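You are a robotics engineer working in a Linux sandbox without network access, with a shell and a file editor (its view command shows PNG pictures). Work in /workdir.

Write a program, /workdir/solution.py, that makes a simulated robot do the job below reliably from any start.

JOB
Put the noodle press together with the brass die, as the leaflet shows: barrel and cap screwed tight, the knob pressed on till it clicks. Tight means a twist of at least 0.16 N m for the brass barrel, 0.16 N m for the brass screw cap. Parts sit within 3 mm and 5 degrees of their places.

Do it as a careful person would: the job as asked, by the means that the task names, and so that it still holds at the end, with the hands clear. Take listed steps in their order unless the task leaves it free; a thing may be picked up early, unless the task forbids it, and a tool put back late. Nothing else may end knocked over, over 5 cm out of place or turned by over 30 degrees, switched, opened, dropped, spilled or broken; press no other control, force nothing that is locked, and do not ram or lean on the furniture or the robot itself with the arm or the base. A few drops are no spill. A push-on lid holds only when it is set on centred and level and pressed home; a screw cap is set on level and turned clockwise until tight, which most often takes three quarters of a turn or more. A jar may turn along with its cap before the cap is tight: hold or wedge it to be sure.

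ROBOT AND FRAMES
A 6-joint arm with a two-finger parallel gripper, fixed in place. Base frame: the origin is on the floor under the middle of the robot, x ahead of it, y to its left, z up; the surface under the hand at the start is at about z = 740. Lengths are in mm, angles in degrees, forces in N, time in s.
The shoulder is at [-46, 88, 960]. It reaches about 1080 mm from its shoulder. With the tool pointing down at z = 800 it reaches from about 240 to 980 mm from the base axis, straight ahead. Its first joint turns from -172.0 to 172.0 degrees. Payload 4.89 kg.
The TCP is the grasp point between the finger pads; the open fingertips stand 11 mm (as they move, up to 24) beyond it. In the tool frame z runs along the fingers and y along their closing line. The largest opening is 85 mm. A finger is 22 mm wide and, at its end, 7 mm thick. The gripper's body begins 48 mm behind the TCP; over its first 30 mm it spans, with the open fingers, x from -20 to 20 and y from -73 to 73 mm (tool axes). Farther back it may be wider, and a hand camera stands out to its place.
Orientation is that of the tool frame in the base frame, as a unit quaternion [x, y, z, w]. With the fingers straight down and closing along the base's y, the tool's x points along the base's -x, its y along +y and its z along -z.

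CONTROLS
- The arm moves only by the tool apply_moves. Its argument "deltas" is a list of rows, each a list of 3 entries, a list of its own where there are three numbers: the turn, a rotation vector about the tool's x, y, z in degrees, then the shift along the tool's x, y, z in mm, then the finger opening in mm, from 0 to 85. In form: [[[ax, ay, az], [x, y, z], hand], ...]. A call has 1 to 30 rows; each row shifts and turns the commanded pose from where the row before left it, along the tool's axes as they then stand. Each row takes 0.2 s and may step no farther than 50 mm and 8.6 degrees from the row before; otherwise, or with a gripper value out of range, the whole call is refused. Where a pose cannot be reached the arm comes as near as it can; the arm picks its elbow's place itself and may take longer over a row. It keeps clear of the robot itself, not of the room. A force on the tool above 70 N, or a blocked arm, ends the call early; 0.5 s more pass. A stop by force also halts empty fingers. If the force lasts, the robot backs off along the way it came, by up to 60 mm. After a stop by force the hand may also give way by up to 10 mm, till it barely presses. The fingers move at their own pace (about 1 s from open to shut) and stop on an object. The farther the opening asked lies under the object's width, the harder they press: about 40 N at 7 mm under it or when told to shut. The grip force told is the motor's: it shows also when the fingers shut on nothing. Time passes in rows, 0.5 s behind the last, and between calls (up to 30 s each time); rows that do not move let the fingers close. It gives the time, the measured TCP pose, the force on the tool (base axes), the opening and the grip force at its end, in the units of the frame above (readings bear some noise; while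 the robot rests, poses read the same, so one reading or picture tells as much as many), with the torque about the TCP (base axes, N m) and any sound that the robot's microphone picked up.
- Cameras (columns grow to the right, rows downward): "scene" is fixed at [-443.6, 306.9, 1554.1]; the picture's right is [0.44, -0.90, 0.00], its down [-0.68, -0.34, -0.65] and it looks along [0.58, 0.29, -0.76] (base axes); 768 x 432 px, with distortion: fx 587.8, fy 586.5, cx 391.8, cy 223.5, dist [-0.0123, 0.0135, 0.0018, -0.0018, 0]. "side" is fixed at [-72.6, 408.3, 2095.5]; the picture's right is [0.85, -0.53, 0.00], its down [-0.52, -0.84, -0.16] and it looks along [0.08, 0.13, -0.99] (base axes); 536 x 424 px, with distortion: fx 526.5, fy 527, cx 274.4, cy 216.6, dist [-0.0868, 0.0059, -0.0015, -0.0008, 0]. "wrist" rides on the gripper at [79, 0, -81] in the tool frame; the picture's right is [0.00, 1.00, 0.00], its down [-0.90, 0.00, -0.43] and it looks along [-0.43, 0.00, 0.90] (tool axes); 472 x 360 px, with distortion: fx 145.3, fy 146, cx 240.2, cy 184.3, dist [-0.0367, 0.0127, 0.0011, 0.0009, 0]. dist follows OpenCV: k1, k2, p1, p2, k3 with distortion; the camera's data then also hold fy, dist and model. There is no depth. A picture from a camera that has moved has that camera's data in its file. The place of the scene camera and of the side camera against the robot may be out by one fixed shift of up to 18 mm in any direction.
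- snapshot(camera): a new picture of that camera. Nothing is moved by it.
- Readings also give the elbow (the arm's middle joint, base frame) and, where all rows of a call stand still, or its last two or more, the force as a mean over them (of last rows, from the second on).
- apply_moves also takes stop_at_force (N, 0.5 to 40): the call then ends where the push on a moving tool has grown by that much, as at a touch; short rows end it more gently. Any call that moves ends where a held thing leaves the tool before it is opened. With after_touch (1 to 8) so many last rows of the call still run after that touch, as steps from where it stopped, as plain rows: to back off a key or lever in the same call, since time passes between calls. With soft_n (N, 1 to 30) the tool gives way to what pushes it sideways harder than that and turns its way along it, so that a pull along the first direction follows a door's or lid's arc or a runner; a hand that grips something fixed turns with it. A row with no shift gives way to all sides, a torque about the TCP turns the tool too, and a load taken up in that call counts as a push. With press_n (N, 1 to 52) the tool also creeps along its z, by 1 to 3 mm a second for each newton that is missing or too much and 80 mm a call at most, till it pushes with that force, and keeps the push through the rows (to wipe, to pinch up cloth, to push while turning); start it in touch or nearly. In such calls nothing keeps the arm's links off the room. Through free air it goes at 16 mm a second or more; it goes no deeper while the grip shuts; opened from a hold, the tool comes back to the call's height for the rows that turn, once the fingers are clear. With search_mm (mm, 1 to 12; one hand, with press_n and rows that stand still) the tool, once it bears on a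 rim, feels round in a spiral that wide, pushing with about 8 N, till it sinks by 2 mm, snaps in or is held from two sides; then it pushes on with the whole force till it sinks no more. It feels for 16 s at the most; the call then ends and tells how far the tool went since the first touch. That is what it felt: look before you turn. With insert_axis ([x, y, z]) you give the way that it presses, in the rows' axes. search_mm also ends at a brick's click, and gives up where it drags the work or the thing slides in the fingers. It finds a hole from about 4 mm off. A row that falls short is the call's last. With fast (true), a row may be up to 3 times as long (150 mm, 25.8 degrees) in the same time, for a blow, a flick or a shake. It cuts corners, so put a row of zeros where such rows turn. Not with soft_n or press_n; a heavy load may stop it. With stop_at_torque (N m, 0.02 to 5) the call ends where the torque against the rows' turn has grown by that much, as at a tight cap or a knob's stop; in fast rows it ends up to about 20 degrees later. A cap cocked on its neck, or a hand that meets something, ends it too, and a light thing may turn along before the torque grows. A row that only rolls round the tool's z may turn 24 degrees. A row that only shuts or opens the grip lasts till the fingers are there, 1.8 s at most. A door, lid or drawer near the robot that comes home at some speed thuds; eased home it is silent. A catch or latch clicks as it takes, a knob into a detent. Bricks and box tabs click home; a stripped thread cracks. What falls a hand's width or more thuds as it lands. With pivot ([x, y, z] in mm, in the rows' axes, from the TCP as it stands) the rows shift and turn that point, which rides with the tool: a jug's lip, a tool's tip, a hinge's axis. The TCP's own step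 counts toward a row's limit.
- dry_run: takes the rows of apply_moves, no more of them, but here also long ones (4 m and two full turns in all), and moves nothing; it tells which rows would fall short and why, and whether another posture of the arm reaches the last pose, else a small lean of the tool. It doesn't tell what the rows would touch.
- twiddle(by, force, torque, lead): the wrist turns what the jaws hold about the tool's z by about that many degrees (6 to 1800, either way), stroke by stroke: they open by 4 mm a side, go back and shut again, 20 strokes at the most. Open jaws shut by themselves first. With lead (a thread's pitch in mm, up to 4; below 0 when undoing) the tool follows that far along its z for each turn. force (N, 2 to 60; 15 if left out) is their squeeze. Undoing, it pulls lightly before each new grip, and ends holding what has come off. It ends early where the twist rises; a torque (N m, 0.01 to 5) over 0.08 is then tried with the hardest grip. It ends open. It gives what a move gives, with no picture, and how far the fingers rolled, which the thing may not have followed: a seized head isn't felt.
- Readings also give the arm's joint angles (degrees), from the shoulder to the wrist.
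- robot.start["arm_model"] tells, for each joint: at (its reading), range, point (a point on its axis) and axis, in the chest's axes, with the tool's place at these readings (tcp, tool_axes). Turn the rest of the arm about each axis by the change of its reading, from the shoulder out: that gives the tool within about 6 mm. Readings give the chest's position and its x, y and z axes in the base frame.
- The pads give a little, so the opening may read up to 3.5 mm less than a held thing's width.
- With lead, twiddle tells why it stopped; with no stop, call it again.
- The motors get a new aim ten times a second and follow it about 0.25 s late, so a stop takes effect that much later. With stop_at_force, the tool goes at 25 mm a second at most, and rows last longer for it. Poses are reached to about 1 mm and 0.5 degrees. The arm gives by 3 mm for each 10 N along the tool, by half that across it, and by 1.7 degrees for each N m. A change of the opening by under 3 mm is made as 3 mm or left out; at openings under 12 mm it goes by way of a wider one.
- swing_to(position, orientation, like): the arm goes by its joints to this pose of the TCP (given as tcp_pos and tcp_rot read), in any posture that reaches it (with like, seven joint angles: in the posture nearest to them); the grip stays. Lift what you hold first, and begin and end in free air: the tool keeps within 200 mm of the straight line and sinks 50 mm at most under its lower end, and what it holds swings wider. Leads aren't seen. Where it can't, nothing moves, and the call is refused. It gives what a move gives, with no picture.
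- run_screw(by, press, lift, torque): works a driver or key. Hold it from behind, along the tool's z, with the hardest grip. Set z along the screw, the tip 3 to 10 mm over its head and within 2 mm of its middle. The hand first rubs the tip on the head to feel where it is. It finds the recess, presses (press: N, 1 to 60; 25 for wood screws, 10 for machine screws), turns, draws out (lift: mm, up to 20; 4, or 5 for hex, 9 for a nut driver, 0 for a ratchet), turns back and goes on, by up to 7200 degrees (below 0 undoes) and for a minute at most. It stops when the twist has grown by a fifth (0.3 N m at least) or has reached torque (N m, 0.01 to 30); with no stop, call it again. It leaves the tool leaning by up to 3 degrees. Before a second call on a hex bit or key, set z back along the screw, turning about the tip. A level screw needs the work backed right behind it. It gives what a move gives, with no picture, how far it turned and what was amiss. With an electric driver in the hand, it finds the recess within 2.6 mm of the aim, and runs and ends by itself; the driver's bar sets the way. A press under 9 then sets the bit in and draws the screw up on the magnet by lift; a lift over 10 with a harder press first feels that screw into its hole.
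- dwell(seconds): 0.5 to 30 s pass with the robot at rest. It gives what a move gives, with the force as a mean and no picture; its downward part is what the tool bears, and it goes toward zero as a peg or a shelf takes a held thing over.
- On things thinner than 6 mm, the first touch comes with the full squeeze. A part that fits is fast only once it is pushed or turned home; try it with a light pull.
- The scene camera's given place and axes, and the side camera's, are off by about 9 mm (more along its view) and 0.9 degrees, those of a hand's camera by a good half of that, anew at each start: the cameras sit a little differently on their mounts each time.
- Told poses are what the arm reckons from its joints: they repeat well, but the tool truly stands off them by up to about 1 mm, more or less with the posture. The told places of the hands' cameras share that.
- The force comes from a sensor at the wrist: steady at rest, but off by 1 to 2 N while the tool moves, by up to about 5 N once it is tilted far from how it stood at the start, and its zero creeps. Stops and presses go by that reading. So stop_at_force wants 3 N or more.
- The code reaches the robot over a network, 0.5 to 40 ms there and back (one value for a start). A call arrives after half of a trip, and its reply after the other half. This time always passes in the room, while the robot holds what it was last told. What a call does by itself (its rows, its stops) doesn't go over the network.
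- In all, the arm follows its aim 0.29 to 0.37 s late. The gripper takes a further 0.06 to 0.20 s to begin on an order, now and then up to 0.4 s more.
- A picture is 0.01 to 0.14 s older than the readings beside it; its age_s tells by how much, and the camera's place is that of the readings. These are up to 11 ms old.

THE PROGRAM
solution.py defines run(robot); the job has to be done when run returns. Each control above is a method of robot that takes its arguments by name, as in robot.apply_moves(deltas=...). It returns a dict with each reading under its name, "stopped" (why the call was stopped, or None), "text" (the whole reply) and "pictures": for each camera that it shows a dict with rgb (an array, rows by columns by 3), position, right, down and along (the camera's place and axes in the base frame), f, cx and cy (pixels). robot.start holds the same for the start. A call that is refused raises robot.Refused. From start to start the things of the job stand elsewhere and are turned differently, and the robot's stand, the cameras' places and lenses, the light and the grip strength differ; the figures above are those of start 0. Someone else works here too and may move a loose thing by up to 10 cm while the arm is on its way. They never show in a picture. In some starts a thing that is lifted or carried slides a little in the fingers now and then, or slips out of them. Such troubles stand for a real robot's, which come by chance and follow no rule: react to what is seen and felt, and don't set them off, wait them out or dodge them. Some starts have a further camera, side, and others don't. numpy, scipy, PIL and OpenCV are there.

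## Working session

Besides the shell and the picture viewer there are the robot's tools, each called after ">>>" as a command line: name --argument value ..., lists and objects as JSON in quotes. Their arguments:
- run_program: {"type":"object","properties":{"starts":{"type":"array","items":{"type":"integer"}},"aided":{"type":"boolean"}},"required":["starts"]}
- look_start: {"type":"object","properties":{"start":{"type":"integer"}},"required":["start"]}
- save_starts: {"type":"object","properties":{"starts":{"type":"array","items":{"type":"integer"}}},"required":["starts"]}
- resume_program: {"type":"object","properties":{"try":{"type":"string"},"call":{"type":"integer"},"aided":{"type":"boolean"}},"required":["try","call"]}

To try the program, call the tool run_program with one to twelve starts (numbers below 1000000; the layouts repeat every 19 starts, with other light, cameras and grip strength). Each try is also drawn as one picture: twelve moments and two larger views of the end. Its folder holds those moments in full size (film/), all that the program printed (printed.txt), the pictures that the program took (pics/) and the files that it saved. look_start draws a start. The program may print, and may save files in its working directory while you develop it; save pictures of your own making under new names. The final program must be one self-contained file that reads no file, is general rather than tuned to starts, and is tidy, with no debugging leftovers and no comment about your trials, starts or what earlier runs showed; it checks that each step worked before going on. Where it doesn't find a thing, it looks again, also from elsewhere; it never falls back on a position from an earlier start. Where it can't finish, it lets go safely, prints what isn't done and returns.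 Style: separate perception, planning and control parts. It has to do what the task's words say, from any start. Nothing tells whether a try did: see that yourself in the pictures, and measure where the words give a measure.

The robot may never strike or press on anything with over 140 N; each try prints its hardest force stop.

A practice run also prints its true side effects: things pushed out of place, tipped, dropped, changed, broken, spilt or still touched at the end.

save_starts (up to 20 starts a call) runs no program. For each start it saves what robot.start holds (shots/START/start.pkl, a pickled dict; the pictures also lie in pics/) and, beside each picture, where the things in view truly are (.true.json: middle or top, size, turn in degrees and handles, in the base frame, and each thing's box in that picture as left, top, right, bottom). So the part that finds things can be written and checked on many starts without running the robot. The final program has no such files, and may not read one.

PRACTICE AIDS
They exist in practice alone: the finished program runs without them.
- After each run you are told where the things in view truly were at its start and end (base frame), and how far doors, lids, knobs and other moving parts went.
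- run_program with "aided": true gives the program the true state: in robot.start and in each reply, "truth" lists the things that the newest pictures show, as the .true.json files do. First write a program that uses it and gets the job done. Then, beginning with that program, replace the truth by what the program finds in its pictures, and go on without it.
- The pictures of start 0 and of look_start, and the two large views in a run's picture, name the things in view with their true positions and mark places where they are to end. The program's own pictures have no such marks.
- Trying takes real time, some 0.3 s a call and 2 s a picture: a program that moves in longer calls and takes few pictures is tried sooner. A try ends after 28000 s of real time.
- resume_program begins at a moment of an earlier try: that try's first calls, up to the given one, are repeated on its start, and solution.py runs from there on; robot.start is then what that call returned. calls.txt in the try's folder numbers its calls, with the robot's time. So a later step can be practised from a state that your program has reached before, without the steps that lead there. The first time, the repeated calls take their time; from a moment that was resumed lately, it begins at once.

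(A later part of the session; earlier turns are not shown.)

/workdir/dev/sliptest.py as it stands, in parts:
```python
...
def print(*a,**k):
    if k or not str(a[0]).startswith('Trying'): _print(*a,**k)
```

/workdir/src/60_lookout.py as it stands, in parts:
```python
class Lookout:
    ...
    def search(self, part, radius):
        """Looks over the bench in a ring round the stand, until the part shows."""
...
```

```bash
cd /workdir && cat src/80_job.py src/00_head.py src/05_parts.py
```

```text
class Assembler:
    """Puts the parts onto the stand, one step of the leaflet after the other."""

    def __init__(self, handler):
        self.handler, self.lookout, self.arm, self.scene = handler, handler.lookout, handler.arm, handler.scene

    def bring(self, step):
        """Carries the held part to just over its place."""
        arm, lookout = self.arm, self.lookout
        for _ in range(3):
            view = lookout.sight_stand(max(arm.hold.tool_at((BENCH + step.clear + 14.0) * UP, arm.rot)[2], LOW))
            self.handler.check_hold(view)
            stand, rot = self.scene.stand, pointing_down(arm.yaw, arm.hold.pitch)
            lean = rod_lean(view, stand.point(step.clear)) if step.over_rod else np.zeros(3)
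            arm.move(arm.hold.tool_at(stand.point(step.clear + 12.0) + 1.4 * lean, rot), rot, step=20.0)
            self.handler.safe_height = arm.pos[2]
            view = lookout.look(chart=False)
            self.handler.check_hold(view)
            again = lookout.measure_stand(view)
            if again and span(again.foot, stand.foot) < 3.0:
                return
        raise Trouble("the stand is not where it was measured")

    def insert(self, step):
        """Lowers the held part until it bears, feeling for the way in where it sticks."""
        arm = self.arm
        target = arm.hold.tool_at(self.scene.stand.point(step.touch - 4.0), arm.aim[1])
        for searched in range(3):
            arm.feel(target, step.push, step=1.8)
            if arm.load.foot[2] < BENCH + step.touch + 2.2:
                return
            if searched < 2:
                arm.press(max(step.push, 8.0), search=4.0)
                target = at(arm.aim[0], target[2])
        raise Trouble(f"the {step.part.name} does not go in")

    def screw(self, step):
        """Turns the part clockwise until the twist says that it is tight. One that binds at once is turned back."""
        turned = 0.0
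        for _ in range(4):
            rolled, tight = self.arm.twiddle(720.0, TWIST, step.lead)
            turned += rolled
            if tight and turned > 180.0:
                return
            if tight:
                self.arm.twiddle(-turned - 180.0, 2.0 * TWIST, -step.lead)
                break
        raise Trouble(f"the {step.part.name} does not run on its thread")

    def fasten(self, step):
        """Screws the inserted part tight if it has a thread, and lets go of it."""
        if step.lead:
            self.screw(step)
        self.handler.release(self.handler.safe_height + 30.0)

    def press_home(self, step, start):
        """Feels for the part's top with the shut fingers, from this height down, and presses on it.

        Returns the height of the top over the bench, or None if the part is not there."""
        arm, reach = self.arm, finger_reach(0.0)
        rot = pointing_down(arm.yaw)
        top = self.scene.stand.point(step.top + reach) + step.aside * rot[:, 0]
        self.handler.safe_height = BENCH + max(start, step.clear) + reach + 12.0
        arm.rise_to(self.handler.safe_height)
        arm.set_jaw(0.0)
        arm.move(at(top, arm.aim[0][2]), rot)
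        touched = arm.feel(top + 5.0 * UP, 5.0, step=4.0) or arm.feel(top - 9.0 * UP, 5.0, step=1.2)
        if touched and step.press > 5.0 and -3.0 < arm.pos[2] - top[2] < 6.0:
            arm.sounds.clear()
            for _ in range(3):
                arm.press(step.press)
                arm.move(arm.aim[0] + 4.0 * UP)
                if arm.sounds or not step.clicks:
                    break
            touched = arm.feel(top - 9.0 * UP, 5.0, step=1.2)
        height = arm.pos[2] - reach - BENCH
        arm.rise_to(self.handler.safe_height + 10.0)
        return height if touched and height > step.top - 3.0 else None

    def grip_again(self, step, hold, top):
        """Takes a part that sits on the press with its top at this height, as it was held before."""
        arm, part = self.arm, step.part
        rot = pointing_down(arm.yaw, hold.pitch)
        pos = hold.tool_at(self.scene.stand.point(top - part.height), rot)
        arm.jaw = jaw_for(hold.width)
        arm.move(at(pos, arm.aim[0][2]), rot)
        self.handler.safe_height = max(arm.pos[2], hold.tool_at(self.scene.stand.point(step.clear + 14.0), rot)[2])
        if arm.feel(pos, 7.0) or not arm.grip(hold.width):
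            raise DeadEnd(f"the {part.name} sits askew on the press")
        arm.hold = hold

    def seat(self, step, hold, start):
        """Presses the part home and measures how it sits. Returns whether it is home; if not, it is gripped again."""
        stand, top = self.scene.stand, self.press_home(step, start)
        if top is None:
            self.lookout.sight_stand(self.arm.pos[2])
            if span(stand.foot, self.scene.stand.foot) > 3.0:
                top = self.press_home(step, start)
        if top is None:
            self.scene.restore(step.part)
            raise Trouble(f"the {step.part.name} is not on the press")
        if top < step.top + (0.8 if step.clicks and not self.arm.sounds else 2.2):
            return True
        self.grip_again(step, hold, top)
        return False

    def install(self, step):
        """Fetches a part, fits it and checks it. One that is lost over the press may have fallen onto its place."""
        arm = self.arm
        self.handler.fetch(step.part)
        hold = arm.hold
        try:
            self.bring(step)
            self.insert(step)
        except Trouble:
            if arm.has(hold.width) or span(arm.pos, self.scene.stand.foot) > 40.0:
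                raise
            arm.hold = None
            if self.seat(step, hold, step.clear + step.part.height):
                return
            self.insert(step)
        self.fasten(step)
        if not self.seat(step, hold, step.top):
            raise Trouble(f"the {step.part.name} is not home")

    def assemble(self):
        for step in STEPS:
            for _ in range(10):
                try:
                    self.handler.clear_hand()
                    self.install(step)
                    self.scene.mounted.append(step)
                    break
                except Trouble as trouble:
                    if self.arm.bumps > 1:
                        raise DeadEnd("something is in the arm's way") from trouble
                    print(f"Trying again: {trouble}.")
            else:
                raise DeadEnd(f"the {step.part.name} could not be fitted")

    def leave(self):
        """Ends with an empty hand, well clear of the bench."""
        try:
            if self.arm.bumps < 2:
                self.handler.clear_hand()
        except (Trouble, DeadEnd) as trouble:
            print(f"While clearing the hand: {trouble}.")
        try:
            if self.arm.hold:
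                self.handler.let_go_below()
            self.arm.rise_to(TOP + 30.0)
        except Trouble as trouble:
            print(f"While drawing back: {trouble}.")


def run(robot):
    lookout = Lookout(Arm(robot), robot.start["pictures"])
    try:
        lookout.get_bearings()
        assembler = Assembler(Handler(lookout))
        try:
            assembler.assemble()
        finally:
            assembler.leave()
    except Exception as error:
        done = lookout.scene.mounted if lookout.scene else []
        print(f"Stopped: {error}. Not fitted: {', '.join(step.part.name for step in STEPS if step not in done)}.")
    else:
        print("The noodle press is put together.")
"""Puts the noodle press together as its leaflet shows: brass die, barrel, plunger, screw cap, knob.

Perception fits solids of revolution to the pictures of the hand camera, which it first calibrates on the
stand. Planning picks grasps and routes that the arm can reach and that keep clear of all that stands on the
bench. Control carries the steps out and checks each one by sight and touch before it goes on.
"""

import re
from copy import copy
from dataclasses import dataclass, replace
from itertools import product

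import cv2
import numpy as np
from scipy import ndimage
from scipy.optimize import least_squares
from scipy.spatial.transform import Rotation


class Trouble(Exception):
    """A step did not work out, and may be tried again."""


class NoWay(Trouble):
    """The arm cannot get to a pose."""


class DeadEnd(Exception):
    """Trying again would not help, or would do harm."""


# ----------------------------------------------------------------------------
# The parts and the leaflet's steps. Lengths in mm, angles in degrees.
# ----------------------------------------------------------------------------

@dataclass(frozen=True)
class Part:
    """A solid of revolution, as convex pieces of (height, radius)."""
    name: str
    colour: str
    pieces: tuple
    pinch: float = 0.0          # height at which it is gripped
    width: float = 0.0          # its width there
    slopes: tuple = (90.0,)     # how its axis can slope when it rests on the bench
    side_pinch: float = None    # another height at which to grip it when it has toppled
    rod: bool = False           # its last piece is a polished rod, which mirrors the bench
    hollow: tuple = None        # two radii between which its foot shows a dark hollow
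    rim: tuple = None           # height and radius of a thin brass ring that faces up

    @property
    def height(self):
        return max(h for piece in self.pieces for h, _ in piece)

    @property
    def radius(self):
        return max(r for piece in self.pieces for _, r in piece)

    @property
    def length(self):
        """The distance between the two faces by which it can be taken end-on."""
        return self.pieces[0][-1][0] if self.rod else self.height

    def showing(self, axis):
        """What shows of it when its axis points this way: a lying rod only along its back, an upright one not."""
        if not self.rod:
            return self
        back = tuple((height, 0.8 * radius) for height, radius in self.pieces[-1])
        return replace(self, pieces=self.pieces[:-1] + ((back,) if axis[2] < 0.9 else ()))

    def pinch_at(self, slope):
        return self.side_pinch if self.side_pinch and slope != 90.0 else self.pinch

    def next_slope(self, slope):
        """The most upright rest that one turn of the wrist can bring it to."""
        return max(other for other in self.slopes if other - slope < 105.0)


@dataclass(frozen=True)
class Step:
    """How a part goes onto the stand. Heights are over the bench."""
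    part: Part
    clear: float        # the top of what is already there
    touch: float        # the part's foot where it first bears
    top: float          # its top when it is home
    push: float         # force that ends the descent
    lead: float = 0.0   # pitch, if it is screwed
    press: float = 5.0  # force on its top at the end
    aside: float = 0.0  # how far from the axis the top can be touched
    clicks: bool = False
    over_rod: bool = False  # it goes over the plunger's rod while that can still lean


STAND = Part("stand", "green", (((0, 68), (8, 68)), ((65, 44), (73, 44), (75, 42))))
DIE = Part("brass die", "brass", (((0, 22), (7.5, 21.6), (9.5, 19.5)),), 5.0, 43.3, (90.0, 0.0))
BARREL = Part("barrel", "brass", (((0, 29), (7, 29)), ((7, 24.6), (72.5, 24.8), (74.5, 23.3))), 52.0, 50.8,
              (90.0, -3.3, -90.0), rim=(75.0, 23.5))
PLUNGER = Part("plunger", "white", (((0, 21.6), (11.5, 22)), ((11.5, 6), (108, 6))), 92.0, 11.6,
               (90.0, -9.4), side_pinch=60.0, rod=True)
CAP = Part("cap", "brass", (((0, 29.3), (11.5, 29.2), (13, 28.2)),), 7.0, 58.0, (90.0, 0.0, -90.0),
           hollow=(20.0, 28.0))
KNOB = Part("knob", "red", (((0, 12), (15, 12)), ((15, 20), (25, 19.2), (28, 13), (30, 4))), 20.0, 39.6,
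            (90.0, 28.0, -5.7, -90.0), hollow=(-9.0, 9.0))
NECK = (83.0, 23.6)
BENCH = 740.0
TWIST = 0.24    # N m; half as much again as counts as tight

STEPS = (
    Step(DIE, clear=83.0, touch=79.0, top=88.0, push=5.0, press=15.0),
    Step(BARREL, clear=88.0, touch=83.0, top=153.0, push=6.0, lead=1.7, aside=24.0),
    Step(PLUNGER, clear=153.0, touch=88.0, top=196.0, push=12.0, press=15.0),
    Step(CAP, clear=196.0, touch=150.0, top=159.0, push=6.0, lead=1.7, aside=24.0, over_rod=True),
    Step(KNOB, clear=196.0, touch=185.0, top=214.0, push=6.0, press=52.0, clicks=True),
)
```

```bash
cd /workdir && ls; ls tries 2>/dev/null | tail -30; cat dev/lg.sh; cat dev/hook.py
```

```text
__pycache__
dev
pics
runs
shots
solution.py
src
start0
v
#!/bin/bash
# compact log: drops routine force-stop lines
grep -v "stop_at_force': [0-9.]*} .*changed by as much" runs/$1/log.txt | sed -e "s/'force': 30, //" -e 's/the twist at the wrist rose to the torque asked for/TWIST/' -e 's/fingers rolled/rolled/' | cut -c1-${2:-200}


# ---- debugging hook
import pickle, time, traceback
_LOG=open('log.txt','w'); _D=[]; _T={}; _L=[None]; _ctx=[]; _R=[None]
def log(*a):
    print(f'{_R[0].t:6.1f}',*[np.round(x,1).tolist() if isinstance(x,np.ndarray) else round(float(x),2) if isinstance(x,float) else x for x in a],file=_LOG,flush=True)
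_N={'stand':'press stand','brass die':'brass noodle die','barrel':'brass barrel','plunger':'plunger','cap':'brass screw cap','knob':'red knob'}
def _true(part):
    t=_T.get(_N[part.name]); return (t['centre'],t['tilt'],t['yaw']) if t else None
class _Robot:
    def __init__(s,r): s.r=r; s.start=r.start; s.n=0; s.t=0.; s.reply=r.start; s.Refused=r.Refused; _R[0]=s
    def __getattr__(s,k):
        def f(**kw):
            rep=getattr(s.r,k)(**kw); s.n+=1; s.t=rep.get('t',s.t); s.reply=rep if k!="snapshot" else getattr(s,"reply")
            for t in rep.get('truth') or []: _T[t['name']]=t
            if k=='snapshot':
                l=_L[0]; a=l.arm; pic=dict(rep['pictures'][kw['camera']]); pic['rgb']=np.array(pic['rgb'])
                _D.append(dict(name='/'.join(_ctx),cam=kw['camera'],pic=pic,pos=a.pos,rot=a.rot,opening=a.opening,truth=dict(_T),mount=l.mount,tint=l.tint,call=s.n,
                   hold=a.hold and (a.hold.part.name,a.hold.pose.foot,a.hold.pose.axis),stand=l.scene and l.scene.stand.foot))
            elif rep['stopped'] or 'heard' in rep['text'] or k=='twiddle' or 'press_n' in kw:
                log('   #',s.n,k,{a:b for a,b in kw.items() if a!='deltas'},np.array(rep['tcp_pos']),'F',np.array(rep['ft_force']),'Tz',rep['torque'][2],'o',rep['opening'],(rep['stopped'] or '')[:60],re.findall(r'heard: .*|fingers rolled: .*|search.*',rep['text']))
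            return rep
        return f
def _wrap(cls,name,after=None):
    f=getattr(cls,name)
    def g(s,*a,**k):
        _ctx.append(name)
        try:
            r=f(s,*a,**k)
            if after: log(name,f'#{_R[0].n} p{len(_D)-1}',*after(s,r,*a))
            return r
        except Exception as e:
            if not hasattr(e,'told'):
                log('/'.join(_ctx),f'#{_R[0].n} p{len(_D)-1}','TROUBLE',type(e).__name__,e); e.told=1
                if not isinstance(e,(Trouble,DeadEnd)): traceback.print_exc(file=_LOG); print('CRASH')
            raise
        finally: _ctx.pop()
    setattr(cls,name,g)
_wrap(Lookout,'get_bearings',lambda s,r:(s.mount,s.scene.stand.foot,_true(STAND),{p.name:round(float(g.belief),2) for p,g in s.scene.best().items()}))
_wrap(Lookout,'locate',lambda s,r,p:(p.name,r.slope,r.values,r.agrees,_true(p)))
_wrap(Lookout,'search',lambda s,r,p,rad:(p.name,rad))
_wrap(Handler,'pick',lambda s,r,*a:(s.arm.opening,s.arm.hold.pose.foot,'pitch',s.arm.hold.pitch,'spin',_R[0].reply['joint angles'][-1]))
_wrap(Handler,'set_down',lambda s,r:(s.arm.pos,s.scene.sightings[0].slope,s.scene.sightings[0].values))
_wrap(Assembler,'bring',lambda s,r,st:(s.scene.stand.foot,_true(STAND),'held',_true(st.part)))
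_wrap(Assembler,'insert',lambda s,r,st:(s.arm.load.foot[2]-740,s.arm.pos))
_wrap(Assembler,'screw'); _wrap(Assembler,'grip_again',lambda s,r,*a:(s.arm.opening,)); _wrap(Assembler,'seat'); _wrap(Handler,'clear_hand')
_wrap(Assembler,'press_home',lambda s,r,st,z:(st.part.name,r,st.top))
_wrap(Assembler,'assemble'); _wrap(Assembler,'leave')
_lp=Planner.look_pose
def look_pose(s,point,z,*a):
    pos,rot=_lp(s,point,z,*a); m=s.margin(pos,rot)
    if m<12 or pos[2]>z+1: log('   look_pose',np.array(point),z,pos,'margin',m)
    return pos,rot
Planner.look_pose=look_pose
_gr=Planner.grasp
def grasp(s,*a):
    g=_gr(s,*a)
    if g.margin<=8 or g.roll or (g.lean and a[0].slope==90): log('   grasp margin',g.margin,'lean',g.lean,'roll',g.roll,'END' if g.width!=a[0].part.width else '')
    return g
Planner.grasp=grasp
_mv=Arm.move
def move(s,pos,rot=None,step=45.0):
    r=s.aim[1] if rot is None else rot
    try: _mv(s,pos,rot,step)
    finally:
        d,a=np.linalg.norm(s.pos-pos),np.linalg.norm(turn_between(r,s.rot))
        if d>3 or a>1.5: log('   MISS','/'.join(_ctx),d,a,np.array(pos),re.findall(r'out of reach.*',_R[0].reply['text']))
Arm.move=move
_tv=Lookout.travel
def travel(s,pos,rot):
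    r=_tv(s,pos,rot)
    if not r: log('   NOWAY','/'.join(_ctx),np.array(pos))
    return r
Lookout.travel=travel
_fh=fit_held
def fit_held(view,part,*a):
    r=_fh(view,part,*a)
    if r[1]>1.5 and 'pick' not in _ctx: log('   held',f'p{len(_D)-1}',r[0]-a[-1],r[1],_true(part))
    return r
_init=Lookout.__init__
def _i(s,*a): _init(s,*a); _L[0]=s
Lookout.__init__=_i
_run=run
def run(robot):
    for t in robot.start.get('truth') or []: _T[t['name']]=t
    try: _run(_Robot(robot))
    except Exception: traceback.print_exc(file=_LOG); print('CRASH'); _LOG.flush()
    st={k:v for k,v in robot.start.items()}
    pickle.dump(dict(start=st,D=_D),open('run.pkl','wb')); log('cpu',time.process_time())
```

```bash
cd /workdir && ls runs | tail -25; cat runs/031_start133/log.txt | cut -c1-330 | tail -30; grep -h "search_mm" runs/*/log.txt | cut -c1-260 | tail -40
```

```text
025_start114
026_start114
027_start114
028_start115
029_start113
030_start114
031_start114
031_start124
031_start125
031_start126
031_start127
031_start128
031_start129
031_start130
031_start131
031_start132
031_start133
031_start134
032_start130
033_start130
034_start101
035_start105
036_start130
037_start130
038_start133
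  46.9 locate #21 p10 brass die 90.0 [-111.2, 538.3, 0.0] 1.0 None
  57.1 pick #28 p12 44.0 [0.1, 0.0, 26.3] pitch -0.16 spin 0.1
  65.4 bring #33 p14 [8.5, 659.1, 740.0] None held None
  69.7    # 34 apply_moves {'stop_at_force': 5.0} [7.7, 659.2, 845.0] F [-0.4, 0.6, 0.0] Tz 0.02 o 43.6 stopped in row 12: the force on the tool changed by as much  []
  69.7 insert #34 p14 78.7 [7.7, 659.2, 845.0]
  80.7    # 40 apply_moves {'stop_at_force': 5.0} [7.7, 659.2, 851.9] F [-0.2, -1.9, 5.9] Tz 0.0 o 0.0 stopped in row 9: the force on the tool changed by as much a []
  83.3    # 41 apply_moves {'press_n': 15.0} [7.6, 659.1, 851.9] F [-0.2, -3.9, 15.5] Tz 0.02 o 0.0  []
  84.4    MISS assemble/seat/press_home 4.0 0.09 [7.6, 659.1, 855.9] []
  85.7    # 43 apply_moves {'stop_at_force': 5.0} [7.7, 659.2, 852.0] F [0.0, -0.8, 1.5] Tz 0.01 o 0.0 stopped in row 4: the force on the tool changed by as much a []
  86.8 press_home #44 p14 brass die 87.6 88.0
  92.5 locate #48 p15 barrel -3.3 [-186.1, 743.6, 261.6] 0.94 None
 108.5 pick #55 p17 50.8 [51.5, -0.0, 6.5] pitch -93.31 spin -162.8
 125.0    # 58 apply_moves {'stop_at_force': 4.0} [-222.3, 751.2, 775.9] F [0.1, 0.4, -2.2] Tz -0.02 o 50.8 stopped in row 20: the force on the tool changed by as much  []
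 128.4 set_down #60 p17 [-222.3, 750.4, 834.5] -3.3 [-231.5, 739.1, 51.8]
 133.0 locate #63 p18 barrel -3.3 [-232.6, 742.2, 51.2] 0.93 None
 147.4 pick #70 p20 50.8 [41.2, 0.0, 40.1] pitch -53.93 spin 34.8
 157.5    # 73 apply_moves {'stop_at_force': 4.0} [-194.3, 772.3, 798.1] F [-1.7, -3.8, -2.0] Tz 0.05 o 50.8 stopped in row 20: the force on the tool changed by as much  []
 161.1 set_down #75 p20 [-193.8, 771.9, 850.6] 90.0 [-191.5, 779.1, 139.1]
 165.7 locate #78 p21 barrel 90.0 [-190.9, 779.5, 139.1] 1.0 None
 177.3 pick #85 p23 50.8 [-0.1, 0.0, 61.2] pitch -0.06 spin 0.1
 185.2 bring #90 p25 [8.2, 659.4, 740.0] None held None
 188.5    # 91 apply_moves {'stop_at_force': 6.0} [8.1, 658.9, 886.6] F [-0.4, 0.0, -2.1] Tz 0.02 o 50.8 stopped in row 10: the force on the tool changed by as much  []
 195.8    # 92 apply_moves {'press_n': 8.0, 'search_mm': 4.0} [7.8, 658.1, 886.5] F [-0.8, 3.9, -4.4] Tz -0.02 o 50.8 stopped in row 10: it sank and bears again, or is held from  []
 197.1    # 93 apply_moves {'stop_at_force': 6.0} [8.0, 658.4, 886.4] F [0.2, -0.1, -2.2] Tz -0.01 o 50.8 stopped in row 4: the force on the tool changed by as much a []
 203.3    # 94 apply_moves {'press_n': 8.0, 'search_mm': 4.0} [5.7, 660.2, 886.8] F [0.6, -2.9, -3.9] Tz 0.01 o 50.8 stopped in row 10: it sank and bears again, or is held from  []
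 204.5    # 95 apply_moves {'stop_at_force': 6.0} [6.0, 659.8, 886.6] F [1.8, -3.8, -2.3] Tz -0.02 o 50.8 stopped in row 3: the force on the tool changed by as much a []
 204.5 assemble/insert #95 p25 TROUBLE Trouble the barrel does not go in
 206.8    # 97 apply_moves {'stop_at_force': 6.0} [5.8, 661.0, 887.0] F [-0.1, -0.9, -2.7] Tz -0.02 o 50.8 stopped in row 5: the force on the tool changed by as much a []
 211.0 assemble/clear_hand #100 p25 TROUBLE DeadEnd the barrel is stuck
 214.6 cpu 29.99
 102.6    # 58 apply_moves {'press_n': 8.0, 'search_mm': 4.0} [521.8, 544.6, 844.5] F [0.0, -0.1, 1.2] Tz 0.01 o 44.0 stopped in row 10: it sank and bears again, or is held from  []
 622.1    # 271 apply_moves {'press_n': 8.0, 'search_mm': 4.0} [-8.7, 781.0, 949.2] F [-0.1, -1.0, 4.6] Tz 0.0 o 58.0  []
 640.7    # 273 apply_moves {'press_n': 8.0, 'search_mm': 4.0} [-13.1, 783.9, 948.9] F [-0.1, -1.2, 6.4] Tz 0.0 o 58.0  []
 701.1    # 300 apply_moves {'press_n': 8.0, 'search_mm': 4.0} [-9.0, 780.7, 952.7] F [0.4, -1.3, 5.1] Tz 0.02 o 58.3  []
 720.2    # 302 apply_moves {'press_n': 8.0, 'search_mm': 4.0} [-8.8, 781.1, 946.1] F [0.6, -1.0, 5.1] Tz 0.0 o 58.3  []
 768.5    # 329 apply_moves {'press_n': 8.0, 'search_mm': 4.0} [-7.9, 780.5, 913.9] F [0.7, 0.0, -0.3] Tz 0.0 o 58.0 stopped in row 10: it sank and bears again, or is held from  []
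  78.9    # 35 apply_moves {'press_n': 8.0, 'search_mm': 4.0} [7.5, 658.4, 845.4] F [1.8, -0.4, 0.1] Tz 0.01 o 43.9 stopped in row 10: it sank and bears again, or is held from  []
 599.9    # 253 apply_moves {'press_n': 12.0, 'search_mm': 4.0} [110.4, 838.7, 934.2] F [-1.2, 0.7, 7.3] Tz -0.05 o 12.0  []
 119.8    # 54 apply_moves {'press_n': 8.0, 'search_mm': 4.0} [436.8, 477.5, 845.3] F [-6.5, 12.0, 5.8] Tz -0.08 o 43.6  []
 462.4    # 194 apply_moves {'press_n': 12.0, 'search_mm': 4.0} [98.3, 662.9, 935.6] F [0.6, 1.4, 2.9] Tz 0.01 o 12.0  []
 195.8    # 92 apply_moves {'press_n': 8.0, 'search_mm': 4.0} [7.8, 658.1, 886.5] F [-0.8, 3.9, -4.4] Tz -0.02 o 50.8 stopped in row 10: it sank and bears again, or is held from  []
 203.3    # 94 apply_moves {'press_n': 8.0, 'search_mm': 4.0} [5.7, 660.2, 886.8] F [0.6, -2.9, -3.9] Tz 0.01 o 50.8 stopped in row 10: it sank and bears again, or is held from  []
```

```bash
cd /workdir && python3 - <<'E'
import glob,re,collections
d=collections.defaultdict(list)
for f in sorted(glob.glob('runs/0[1-3]*/log.txt')):
    for l in open(f):
        m=re.search(r' insert #\d+ p\d+ ([\d.]+)',l)
        if m:
            v=float(m.group(1)); d[round(v/3)*3].append(v)
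import numpy as np
allv=sorted(v for x in d.values() for v in x)
print(collections.Counter(round(v*2)/2 for v in allv))
E
grep -h -B1 -A3 "search_mm" runs/0[0-2]*/log.txt | cut -c1-220
```

```text
Counter({88.0: 38, 185.5: 38, 82.5: 37, 150.0: 35, 78.5: 21, 83.0: 19, 79.0: 15, 78.0: 11, 149.5: 10, 79.5: 7, 185.0: 7, 87.5: 6, 88.5: 3, 150.5: 3, 80.5: 2, 152.0: 2, 186.5: 2, 77.5: 1, 80.0: 1, 81.0: 1, 83.5: 1, 85.0: 1, 85.5: 1, 86.0: 1, 89.0: 1, 89.5: 1, 90.0: 1, 151.0: 1, 186.0: 1})
  99.7    # 57 apply_moves {'stop_at_force': 5.0} [521.0, 543.8, 847.5] F [0.4, 0.1, -0.8] Tz 0.01 o 44.0 stopped in row 10: the force on the tool changed by as much  []
 102.6    # 58 apply_moves {'press_n': 8.0, 'search_mm': 4.0} [521.8, 544.6, 844.5] F [0.0, -0.1, 1.2] Tz 0.01 o 44.0 stopped in row 10: it sank and bears again, or is held from  []
 108.1    # 59 apply_moves {'stop_at_force': 5.0} [521.8, 544.6, 844.5] F [0.5, 0.0, 0.5] Tz 0.01 o 44.0 stopped in row 2: the force on the tool changed by as much a []
 109.4 insert #59 p18 78.3 [521.8, 544.6, 844.5]
 118.4    # 66 apply_moves {'stop_at_force': 5.0} [520.9, 543.8, 851.2] F [0.3, 0.4, 0.4] Tz 0.02 o 0.0 stopped in row 12: the force on the tool changed by as much  []
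--
 604.9    # 270 apply_moves {'stop_at_force': 6.0} [-8.7, 782.1, 953.0] F [0.4, -0.3, -1.9] Tz 0.01 o 58.0 stopped in row 14: the force on the tool changed by as much  []
 622.1    # 271 apply_moves {'press_n': 8.0, 'search_mm': 4.0} [-8.7, 781.0, 949.2] F [-0.1, -1.0, 4.6] Tz 0.0 o 58.0  []
 623.5    # 272 apply_moves {'stop_at_force': 6.0} [-8.7, 781.5, 948.9] F [0.3, -0.6, -0.3] Tz -0.01 o 58.0 stopped in row 4: the force on the tool changed by as much a []
 640.7    # 273 apply_moves {'press_n': 8.0, 'search_mm': 4.0} [-13.1, 783.9, 948.9] F [-0.1, -1.2, 6.4] Tz 0.0 o 58.0  []
 642.0    # 274 apply_moves {'stop_at_force': 6.0} [-12.9, 783.9, 948.4] F [0.2, -0.2, -1.0] Tz 0.0 o 58.0 stopped in row 4: the force on the tool changed by as much a []
 642.0 assemble/insert #274 p56 TROUBLE Trouble the cap does not go in
 655.3    # 281 apply_moves {'stop_at_force': 4.0} [-88.0, 621.4, 776.5] F [0.2, -0.1, -0.9] Tz 0.02 o 58.0 stopped in row 10: the force on the tool changed by as much  []
--
 683.9    # 299 apply_moves {'stop_at_force': 6.0} [-8.3, 780.5, 954.2] F [0.7, -0.7, 0.0] Tz 0.01 o 58.3 stopped in row 14: the force on the tool changed by as much  []
 701.1    # 300 apply_moves {'press_n': 8.0, 'search_mm': 4.0} [-9.0, 780.7, 952.7] F [0.4, -1.3, 5.1] Tz 0.02 o 58.3  []
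 703.0    # 301 apply_moves {'stop_at_force': 6.0} [-9.0, 780.7, 946.2] F [0.5, 0.1, -0.2] Tz 0.02 o 58.3 stopped in row 7: the force on the tool changed by as much a []
 720.2    # 302 apply_moves {'press_n': 8.0, 'search_mm': 4.0} [-8.8, 781.1, 946.1] F [0.6, -1.0, 5.1] Tz 0.0 o 58.3  []
 721.5    # 303 apply_moves {'stop_at_force': 6.0} [-8.4, 781.3, 945.2] F [0.3, 0.0, -2.0] Tz 0.01 o 58.3 stopped in row 4: the force on the tool changed by as much a []
 721.5 assemble/insert #303 p61 TROUBLE Trouble the cap does not go in
 734.3    # 310 apply_moves {'stop_at_force': 4.0} [-8.6, 580.6, 782.1] F [0.3, 0.0, -0.7] Tz 0.02 o 58.3 stopped in row 7: the force on the tool changed by as much a []
--
 762.6    # 328 apply_moves {'stop_at_force': 6.0} [-9.1, 781.5, 952.4] F [0.5, -0.6, 0.1] Tz 0.01 o 58.0 stopped in row 14: the force on the tool changed by as much  []
 768.5    # 329 apply_moves {'press_n': 8.0, 'search_mm': 4.0} [-7.9, 780.5, 913.9] F [0.7, 0.0, -0.3] Tz 0.0 o 58.0 stopped in row 10: it sank and bears again, or is held from  []
 770.0    # 330 apply_moves {'stop_at_force': 6.0} [-7.9, 780.5, 913.9] F [0.5, 0.1, -0.3] Tz 0.01 o 58.0 stopped in row 3: the force on the tool changed by as much a []
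 770.0 insert #330 p66 149.8 [-7.9, 780.5, 913.9]
 823.0    # 331 twiddle {'by': 720.0, 'force': 30, 'torque': 0.24, 'lead': 1.7} [-7.8, 780.9, 911.6] F [0.1, 0.6, -0.2] Tz -0.01 o 72.5  ['fingers rolled: 720.0']
--
  69.5    # 34 apply_moves {'stop_at_force': 5.0} [8.9, 659.7, 848.2] F [0.1, 0.0, -0.9] Tz 0.0 o 43.9 stopped in row 11: the force on the tool changed by as much  []
  78.9    # 35 apply_moves {'press_n': 8.0, 'search_mm': 4.0} [7.5, 658.4, 845.4] F [1.8, -0.4, 0.1] Tz 0.01 o 43.9 stopped in row 10: it sank and bears again, or is held from  []
  80.3    # 36 apply_moves {'stop_at_force': 5.0} [7.6, 658.4, 845.4] F [0.4, 0.1, 0.2] Tz 0.01 o 43.9 stopped in row 3: the force on the tool changed by as much a []
  80.3 insert #36 p14 78.6 [7.6, 658.4, 845.4]
  91.1    # 42 apply_moves {'stop_at_force': 5.0} [8.7, 659.3, 852.0] F [0.2, 0.8, 1.3] Tz 0.01 o 0.0 stopped in row 9: the force on the tool changed by as much a []
--
 571.6 bring #250 p59 [110.6, 838.2, 740.0] ([110.0, 839.0, 781.0], 0, -29.0) held ([319.0, 824.0, 794.0], 0, -110.0)
 599.9    # 253 apply_moves {'press_n': 12.0, 'search_mm': 4.0} [110.4, 838.7, 934.2] F [-1.2, 0.7, 7.3] Tz -0.05 o 12.0  []
 601.4 insert #254 p59 89.6 [110.3, 838.5, 934.2]
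 615.2    # 260 apply_moves {'stop_at_force': 5.0} [110.3, 837.5, 960.1] F [-0.5, 0.7, 0.3] Tz -0.01 o 0.0 stopped in row 9: the force on the tool changed by as much a []
 617.8    # 261 apply_moves {'press_n': 15.0} [110.2, 837.5, 960.0] F [-1.0, -1.0, 15.4] Tz -0.02 o 0.0  []
--
 102.5    # 53 apply_moves {'stop_at_force': 5.0} [436.9, 479.9, 847.1] F [-0.5, 0.3, -0.4] Tz 0.02 o 43.6 stopped in row 11: the force on the tool changed by as much  []
 119.8    # 54 apply_moves {'press_n': 8.0, 'search_mm': 4.0} [436.8, 477.5, 845.3] F [-6.5, 12.0, 5.8] Tz -0.08 o 43.6  []
 121.1    # 55 apply_moves {'stop_at_force': 5.0} [436.7, 477.6, 845.2] F [-0.7, 1.3, 0.2] Tz 0.0 o 43.6 stopped in row 3: the force on the tool changed by as much a []
 121.1 insert #55 p18 79.4 [436.7, 477.6, 845.2]
 132.0    # 61 apply_moves {'stop_at_force': 5.0} [437.7, 479.3, 851.9] F [-0.1, 0.4, 0.5] Tz 0.02 o 0.0 stopped in row 9: the force on the tool changed by as much a []
```

```bash
cd /workdir && grep -h "twiddle" runs/031*/log.txt runs/021*/log.txt | sed -e 's/.*F \[/[/' | cut -c1-30 | awk '{print $3}' | tr -d ']' | sort -n | uniq -c | tr '\n' ';'; echo; sed -n 60,125p runs/031_start124/calls.txt | cut -c1-120; dev/lg.sh 031_start124 150 | head -30; cat solution.py
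```

```text
      2 -1.0;      3 -0.7;      1 -0.6;      5 -0.5;      7 -0.4;      7 -0.3;      3 -0.2;      5 -0.1;      8 0.0;     13 0.1;      3 0.2;     10 0.3;      8 0.4;      7 0.5;      4 0.6;      2 0.7;      2 0.8;      1 1.2;      1 1.4;
60 126.3 s apply_moves
61 128.2 s apply_moves
62 130.7 s apply_moves
63 130.7 s snapshot
64 135.1 s apply_moves
65 137.0 s apply_moves
66 137.0 s snapshot
67 141.5 s apply_moves
68 143.0 s apply_moves
69 143.0 s snapshot
70 145.3 s apply_moves
71 150.6 s apply_moves
72 151.6 s apply_moves
73 156.0 s apply_moves
74 157.1 s apply_moves
75 159.3 s apply_moves
76 160.4 s apply_moves
77 164.0 s apply_moves
78 164.1 s snapshot
79 167.2 s apply_moves
80 168.2 s apply_moves
81 168.2 s snapshot
82 172.4 s apply_moves
83 173.8 s apply_moves
84 173.9 s snapshot
85 176.0 s apply_moves
86 177.9 s apply_moves
87 180.3 s apply_moves
88 181.4 s apply_moves
89 181.4 s snapshot
90 184.4 s apply_moves
91 184.5 s snapshot
92 188.4 s apply_moves
93 243.6 s twiddle
94 281.3 s twiddle
95 282.2 s apply_moves
96 284.4 s apply_moves
97 286.3 s apply_moves
98 287.3 s apply_moves
99 288.6 s apply_moves
100 290.7 s apply_moves
101 291.8 s apply_moves
102 293.0 s apply_moves
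103 294.7 s apply_moves
104 295.8 s apply_moves
105 295.8 s snapshot
106 299.2 s apply_moves
107 300.3 s apply_moves
108 300.3 s snapshot
109 303.7 s apply_moves
110 305.3 s apply_moves
111 305.4 s snapshot
112 307.3 s apply_moves
113 309.6 s apply_moves
114 312.0 s apply_moves
115 313.0 s apply_moves
116 313.1 s snapshot
117 316.2 s apply_moves
118 316.3 s snapshot
119 324.0 s apply_moves
120 327.8 s apply_moves
121 329.5 s apply_moves
122 332.5 s apply_moves
123 333.8 s apply_moves
124 334.8 s apply_moves
125 339.0 s apply_moves
  28.6 get_bearings #18 p9 [-0.8, -2.9, 11.3, -0.5, 0.4, 0.5] [80.9, 739.0, 740.0] None {'stand': 0.98, 'knob': 0.97, 'plunger': 0.89, 'brass die': 0.
  48.6 locate #21 p10 brass die 90.0 [-67.7, 585.2, 0.0] 1.0 None
  60.6 pick #28 p12 43.9 [-0.1, -0.0, 26.1] pitch -0.0 spin 0.2
  69.9 bring #33 p14 [81.0, 738.9, 740.0] None held None
  74.3 insert #34 p14 79.0 [80.9, 738.9, 845.1]
  87.8    # 41 apply_moves {'press_n': 15.0} [81.3, 739.5, 851.9] F [-0.3, -4.1, 14.7] Tz 0.01 o 0.0  []
  88.8    MISS assemble/seat/press_home 4.0 0.04 [81.3, 739.5, 855.9] []
  91.2 press_home #44 p14 brass die 87.6 88.0
  96.6 locate #48 p15 barrel -3.3 [-82.9, 786.0, 56.6] 0.97 None
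  96.6    grasp margin 22.0 lean -8 roll 12 
 110.6 pick #55 p17 50.4 [50.9, -0.0, -0.7] pitch -101.53 spin 33.3
 126.3 set_down #60 p17 [-72.1, 710.6, 834.6] -3.3 [-79.0, 698.9, 60.4]
 130.7 locate #63 p18 barrel -3.3 [-78.8, 699.4, 60.2] 0.97 None
 145.3 pick #70 p20 50.4 [41.7, -0.0, 39.3] pitch -54.12 spin 19.4
 159.3 set_down #75 p20 [-75.5, 733.1, 850.5] 90.0 [-79.0, 738.9, 132.4]
 164.0 locate #78 p21 barrel 90.0 [-78.5, 738.4, 132.4] 1.0 None
 176.0 pick #85 p23 50.9 [0.2, -0.0, 61.2] pitch 0.16 spin 0.1
 184.4 bring #91 p25 [81.2, 738.8, 740.0] None held None
 188.4 insert #92 p25 82.9 [81.1, 739.2, 884.1]
 243.6    # 93 twiddle {'by': 720.0, 'torque': 0.24, 'lead': 1.7} [81.1, 739.2, 881.3] F [-0.1, -0.1, -0.2] Tz 0.02 o 64.3  ['rolled: 720.0']
 281.3    # 94 twiddle {'by': 720.0, 'torque': 0.24, 'lead': 1.7} [81.1, 739.0, 879.8] F [0.4, 0.3, -0.3] Tz 0.01 o 65.3 TWIST ['rolled: 353.0']
 291.8 press_home #101 p25 barrel 152.9 153.0
 295.8 locate #105 p26 plunger 90.0 [44.2, 601.7, 0.0] 1.0 None
 307.3 pick #112 p28 12.0 [-0.2, -0.0, 104.1] pitch -0.0 spin 0.2
 316.2 bring #118 p30 [80.8, 738.4, 740.0] None held None
 327.8 insert #120 p30 87.9 [81.0, 738.4, 932.0]
 343.9    # 127 apply_moves {'press_n': 15.0} [81.0, 738.7, 960.1] F [-0.2, -1.7, 14.4] Tz -0.01 o 0.0  []
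 344.9    MISS assemble/seat/press_home 4.0 0.09 [81.0, 738.7, 964.1] []
 347.3 press_home #130 p30 plunger 195.7 196.0
 353.1 locate #134 p31 cap 90.0 [249.5, 720.1, 0.0] 1.0 None
def run(robot):
    s=robot.start
    print(s["text"]); print([(t['name'],t['centre'],t['tilt']) for t in s.get('truth') or []])
    for i in range(14):
        r=robot.apply_moves(deltas=[[[0,0,0],[0,0,-1.0],38.8],[[0,0,0],[0,0,0],38.8],[[0,0,0],[0,0,0],38.8]])
        t={t['name']:(t['centre'],t['tilt']) for t in robot.snapshot(camera="wrist").get('truth') or []}
        print(r["tcp_pos"],r["ft_force"],r["stopped"],t.get('brass barrel'),t.get('press stand'))
        if r["ft_force"][2]<-16: break
```

```bash
cd /workdir && cat > solution.py <<'E'
def run(robot):
    print(robot.start["text"][:400])
    robot.apply_moves(deltas=[[[0,0,0],[0,0,0],38.8]])
    print(robot.dwell(seconds=0.5)["ft_force"])
    r=robot.apply_moves(deltas=[[[0,0,0],[0,0,-1.4],38.8]]*10, stop_at_force=15)
    print(r["tcp_pos"],r["ft_force"],r["stopped"])
    print(robot.dwell(seconds=0.5)["ft_force"])
    print(robot.dwell(seconds=1.0)["ft_force"])
    r=robot.apply_moves(deltas=[[[0,0,0],[0,0,1.4],38.8]]*10, stop_at_force=20)
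    print(r["tcp_pos"],r["ft_force"],r["stopped"])
    print(robot.dwell(seconds=0.5)["ft_force"])
    robot.apply_moves(deltas=[[[0,0,0],[0,0,0],70]])
E
```

```text
(no output)
```

>>> resume_program --try "031_start124" --call 94

```text
start 124: the program ran to its end; ended at 293 s after 8 calls; force stops 0; side effects: none; picture: runs/039_start124/film.png
truly, at the start (base frame, mm): press stand middle [81.0, 739.0, 781.0], turned -75.0 degrees; brass noodle die middle [-68.0, 585.0, 745.0], turned 146.0 degrees; plunger middle [44.0, 601.0, 794.0], turned -94.0 degrees; brass barrel middle [-84.0, 786.0, 768.0], turned 57.0 degrees; brass screw cap middle [249.0, 720.0, 747.0], turned 62.0 degrees; red knob middle [169.0, 610.0, 755.0], turned -17.0 degrees
truly, at the end (base frame, mm): press stand middle [81.0, 738.0, 781.0], turned -76.0 degrees; brass noodle die middle [81.0, 738.0, 823.0], turned 135.0 degrees; plunger middle [44.0, 601.0, 794.0], turned -94.0 degrees; brass barrel middle [81.0, 738.0, 856.0], turned -76.0 degrees; brass screw cap middle [249.0, 720.0, 747.0], turned 62.0 degrees; red knob middle [169.0, 610.0, 755.0], turned -17.0 degrees; noodle press leaflet middle [87.0, 952.0, 873.0], turned 1.0 degrees; steel ribbon die middle [-170.0, 695.0, 745.0], turned 0.0 degrees; long green strip middle [368.0, 690.0, 764.0], turned 90.0 degrees; long green strip middle [404.0, 690.0, 764.0], turned 90.0 degrees; long green strip middle [440.0, 690.0, 764.0], turned 90.0 degrees
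t: 281.3
tcp_pos: [81.0, 738.9, 879.7]
tcp_rot: [-0.629, 0.777, -0.003, 0.002]
ft_force: [0.4, 0.3, -0.3]
mean force: [0.37, 0.59, -0.4]
torque: [-0.05, 0.05, 0.01]
opening: 65.3
grip_force: 0.0
joint angles: [78.1, 39.7, 0.0, 75.2, 114.9, 90.4, 0.0]
elbow: [108.7, 266.8, 1287.0]
chest position: [0.0, -0.1, 959.9]
chest axes: [[1.0, 0.0, 0.0], [0.0, 1.0, 0.0], [0.0, 0.0, 1.0]]
fingers rolled: 353.
[0.5, 0.8, -0.1]
[81.0, 738.9, 879.7] [0.4, -1.3, -0.7] stopped in row 6: the force on the tool changed by as much as was asked; the commanded pose now lies on the row's line, as far along as the tool got
[0.4, 0.3, -0.2]
[0.1, 0.6, -0.4]
[81.0, 738.9, 879.7] [0.6, 0.6, 0.3] stopped in row 9: the force on the tool changed by as much as was asked; the commanded pose now lies on the row's line, as far along as the tool got
[0.5, 0.4, -0.1]
```

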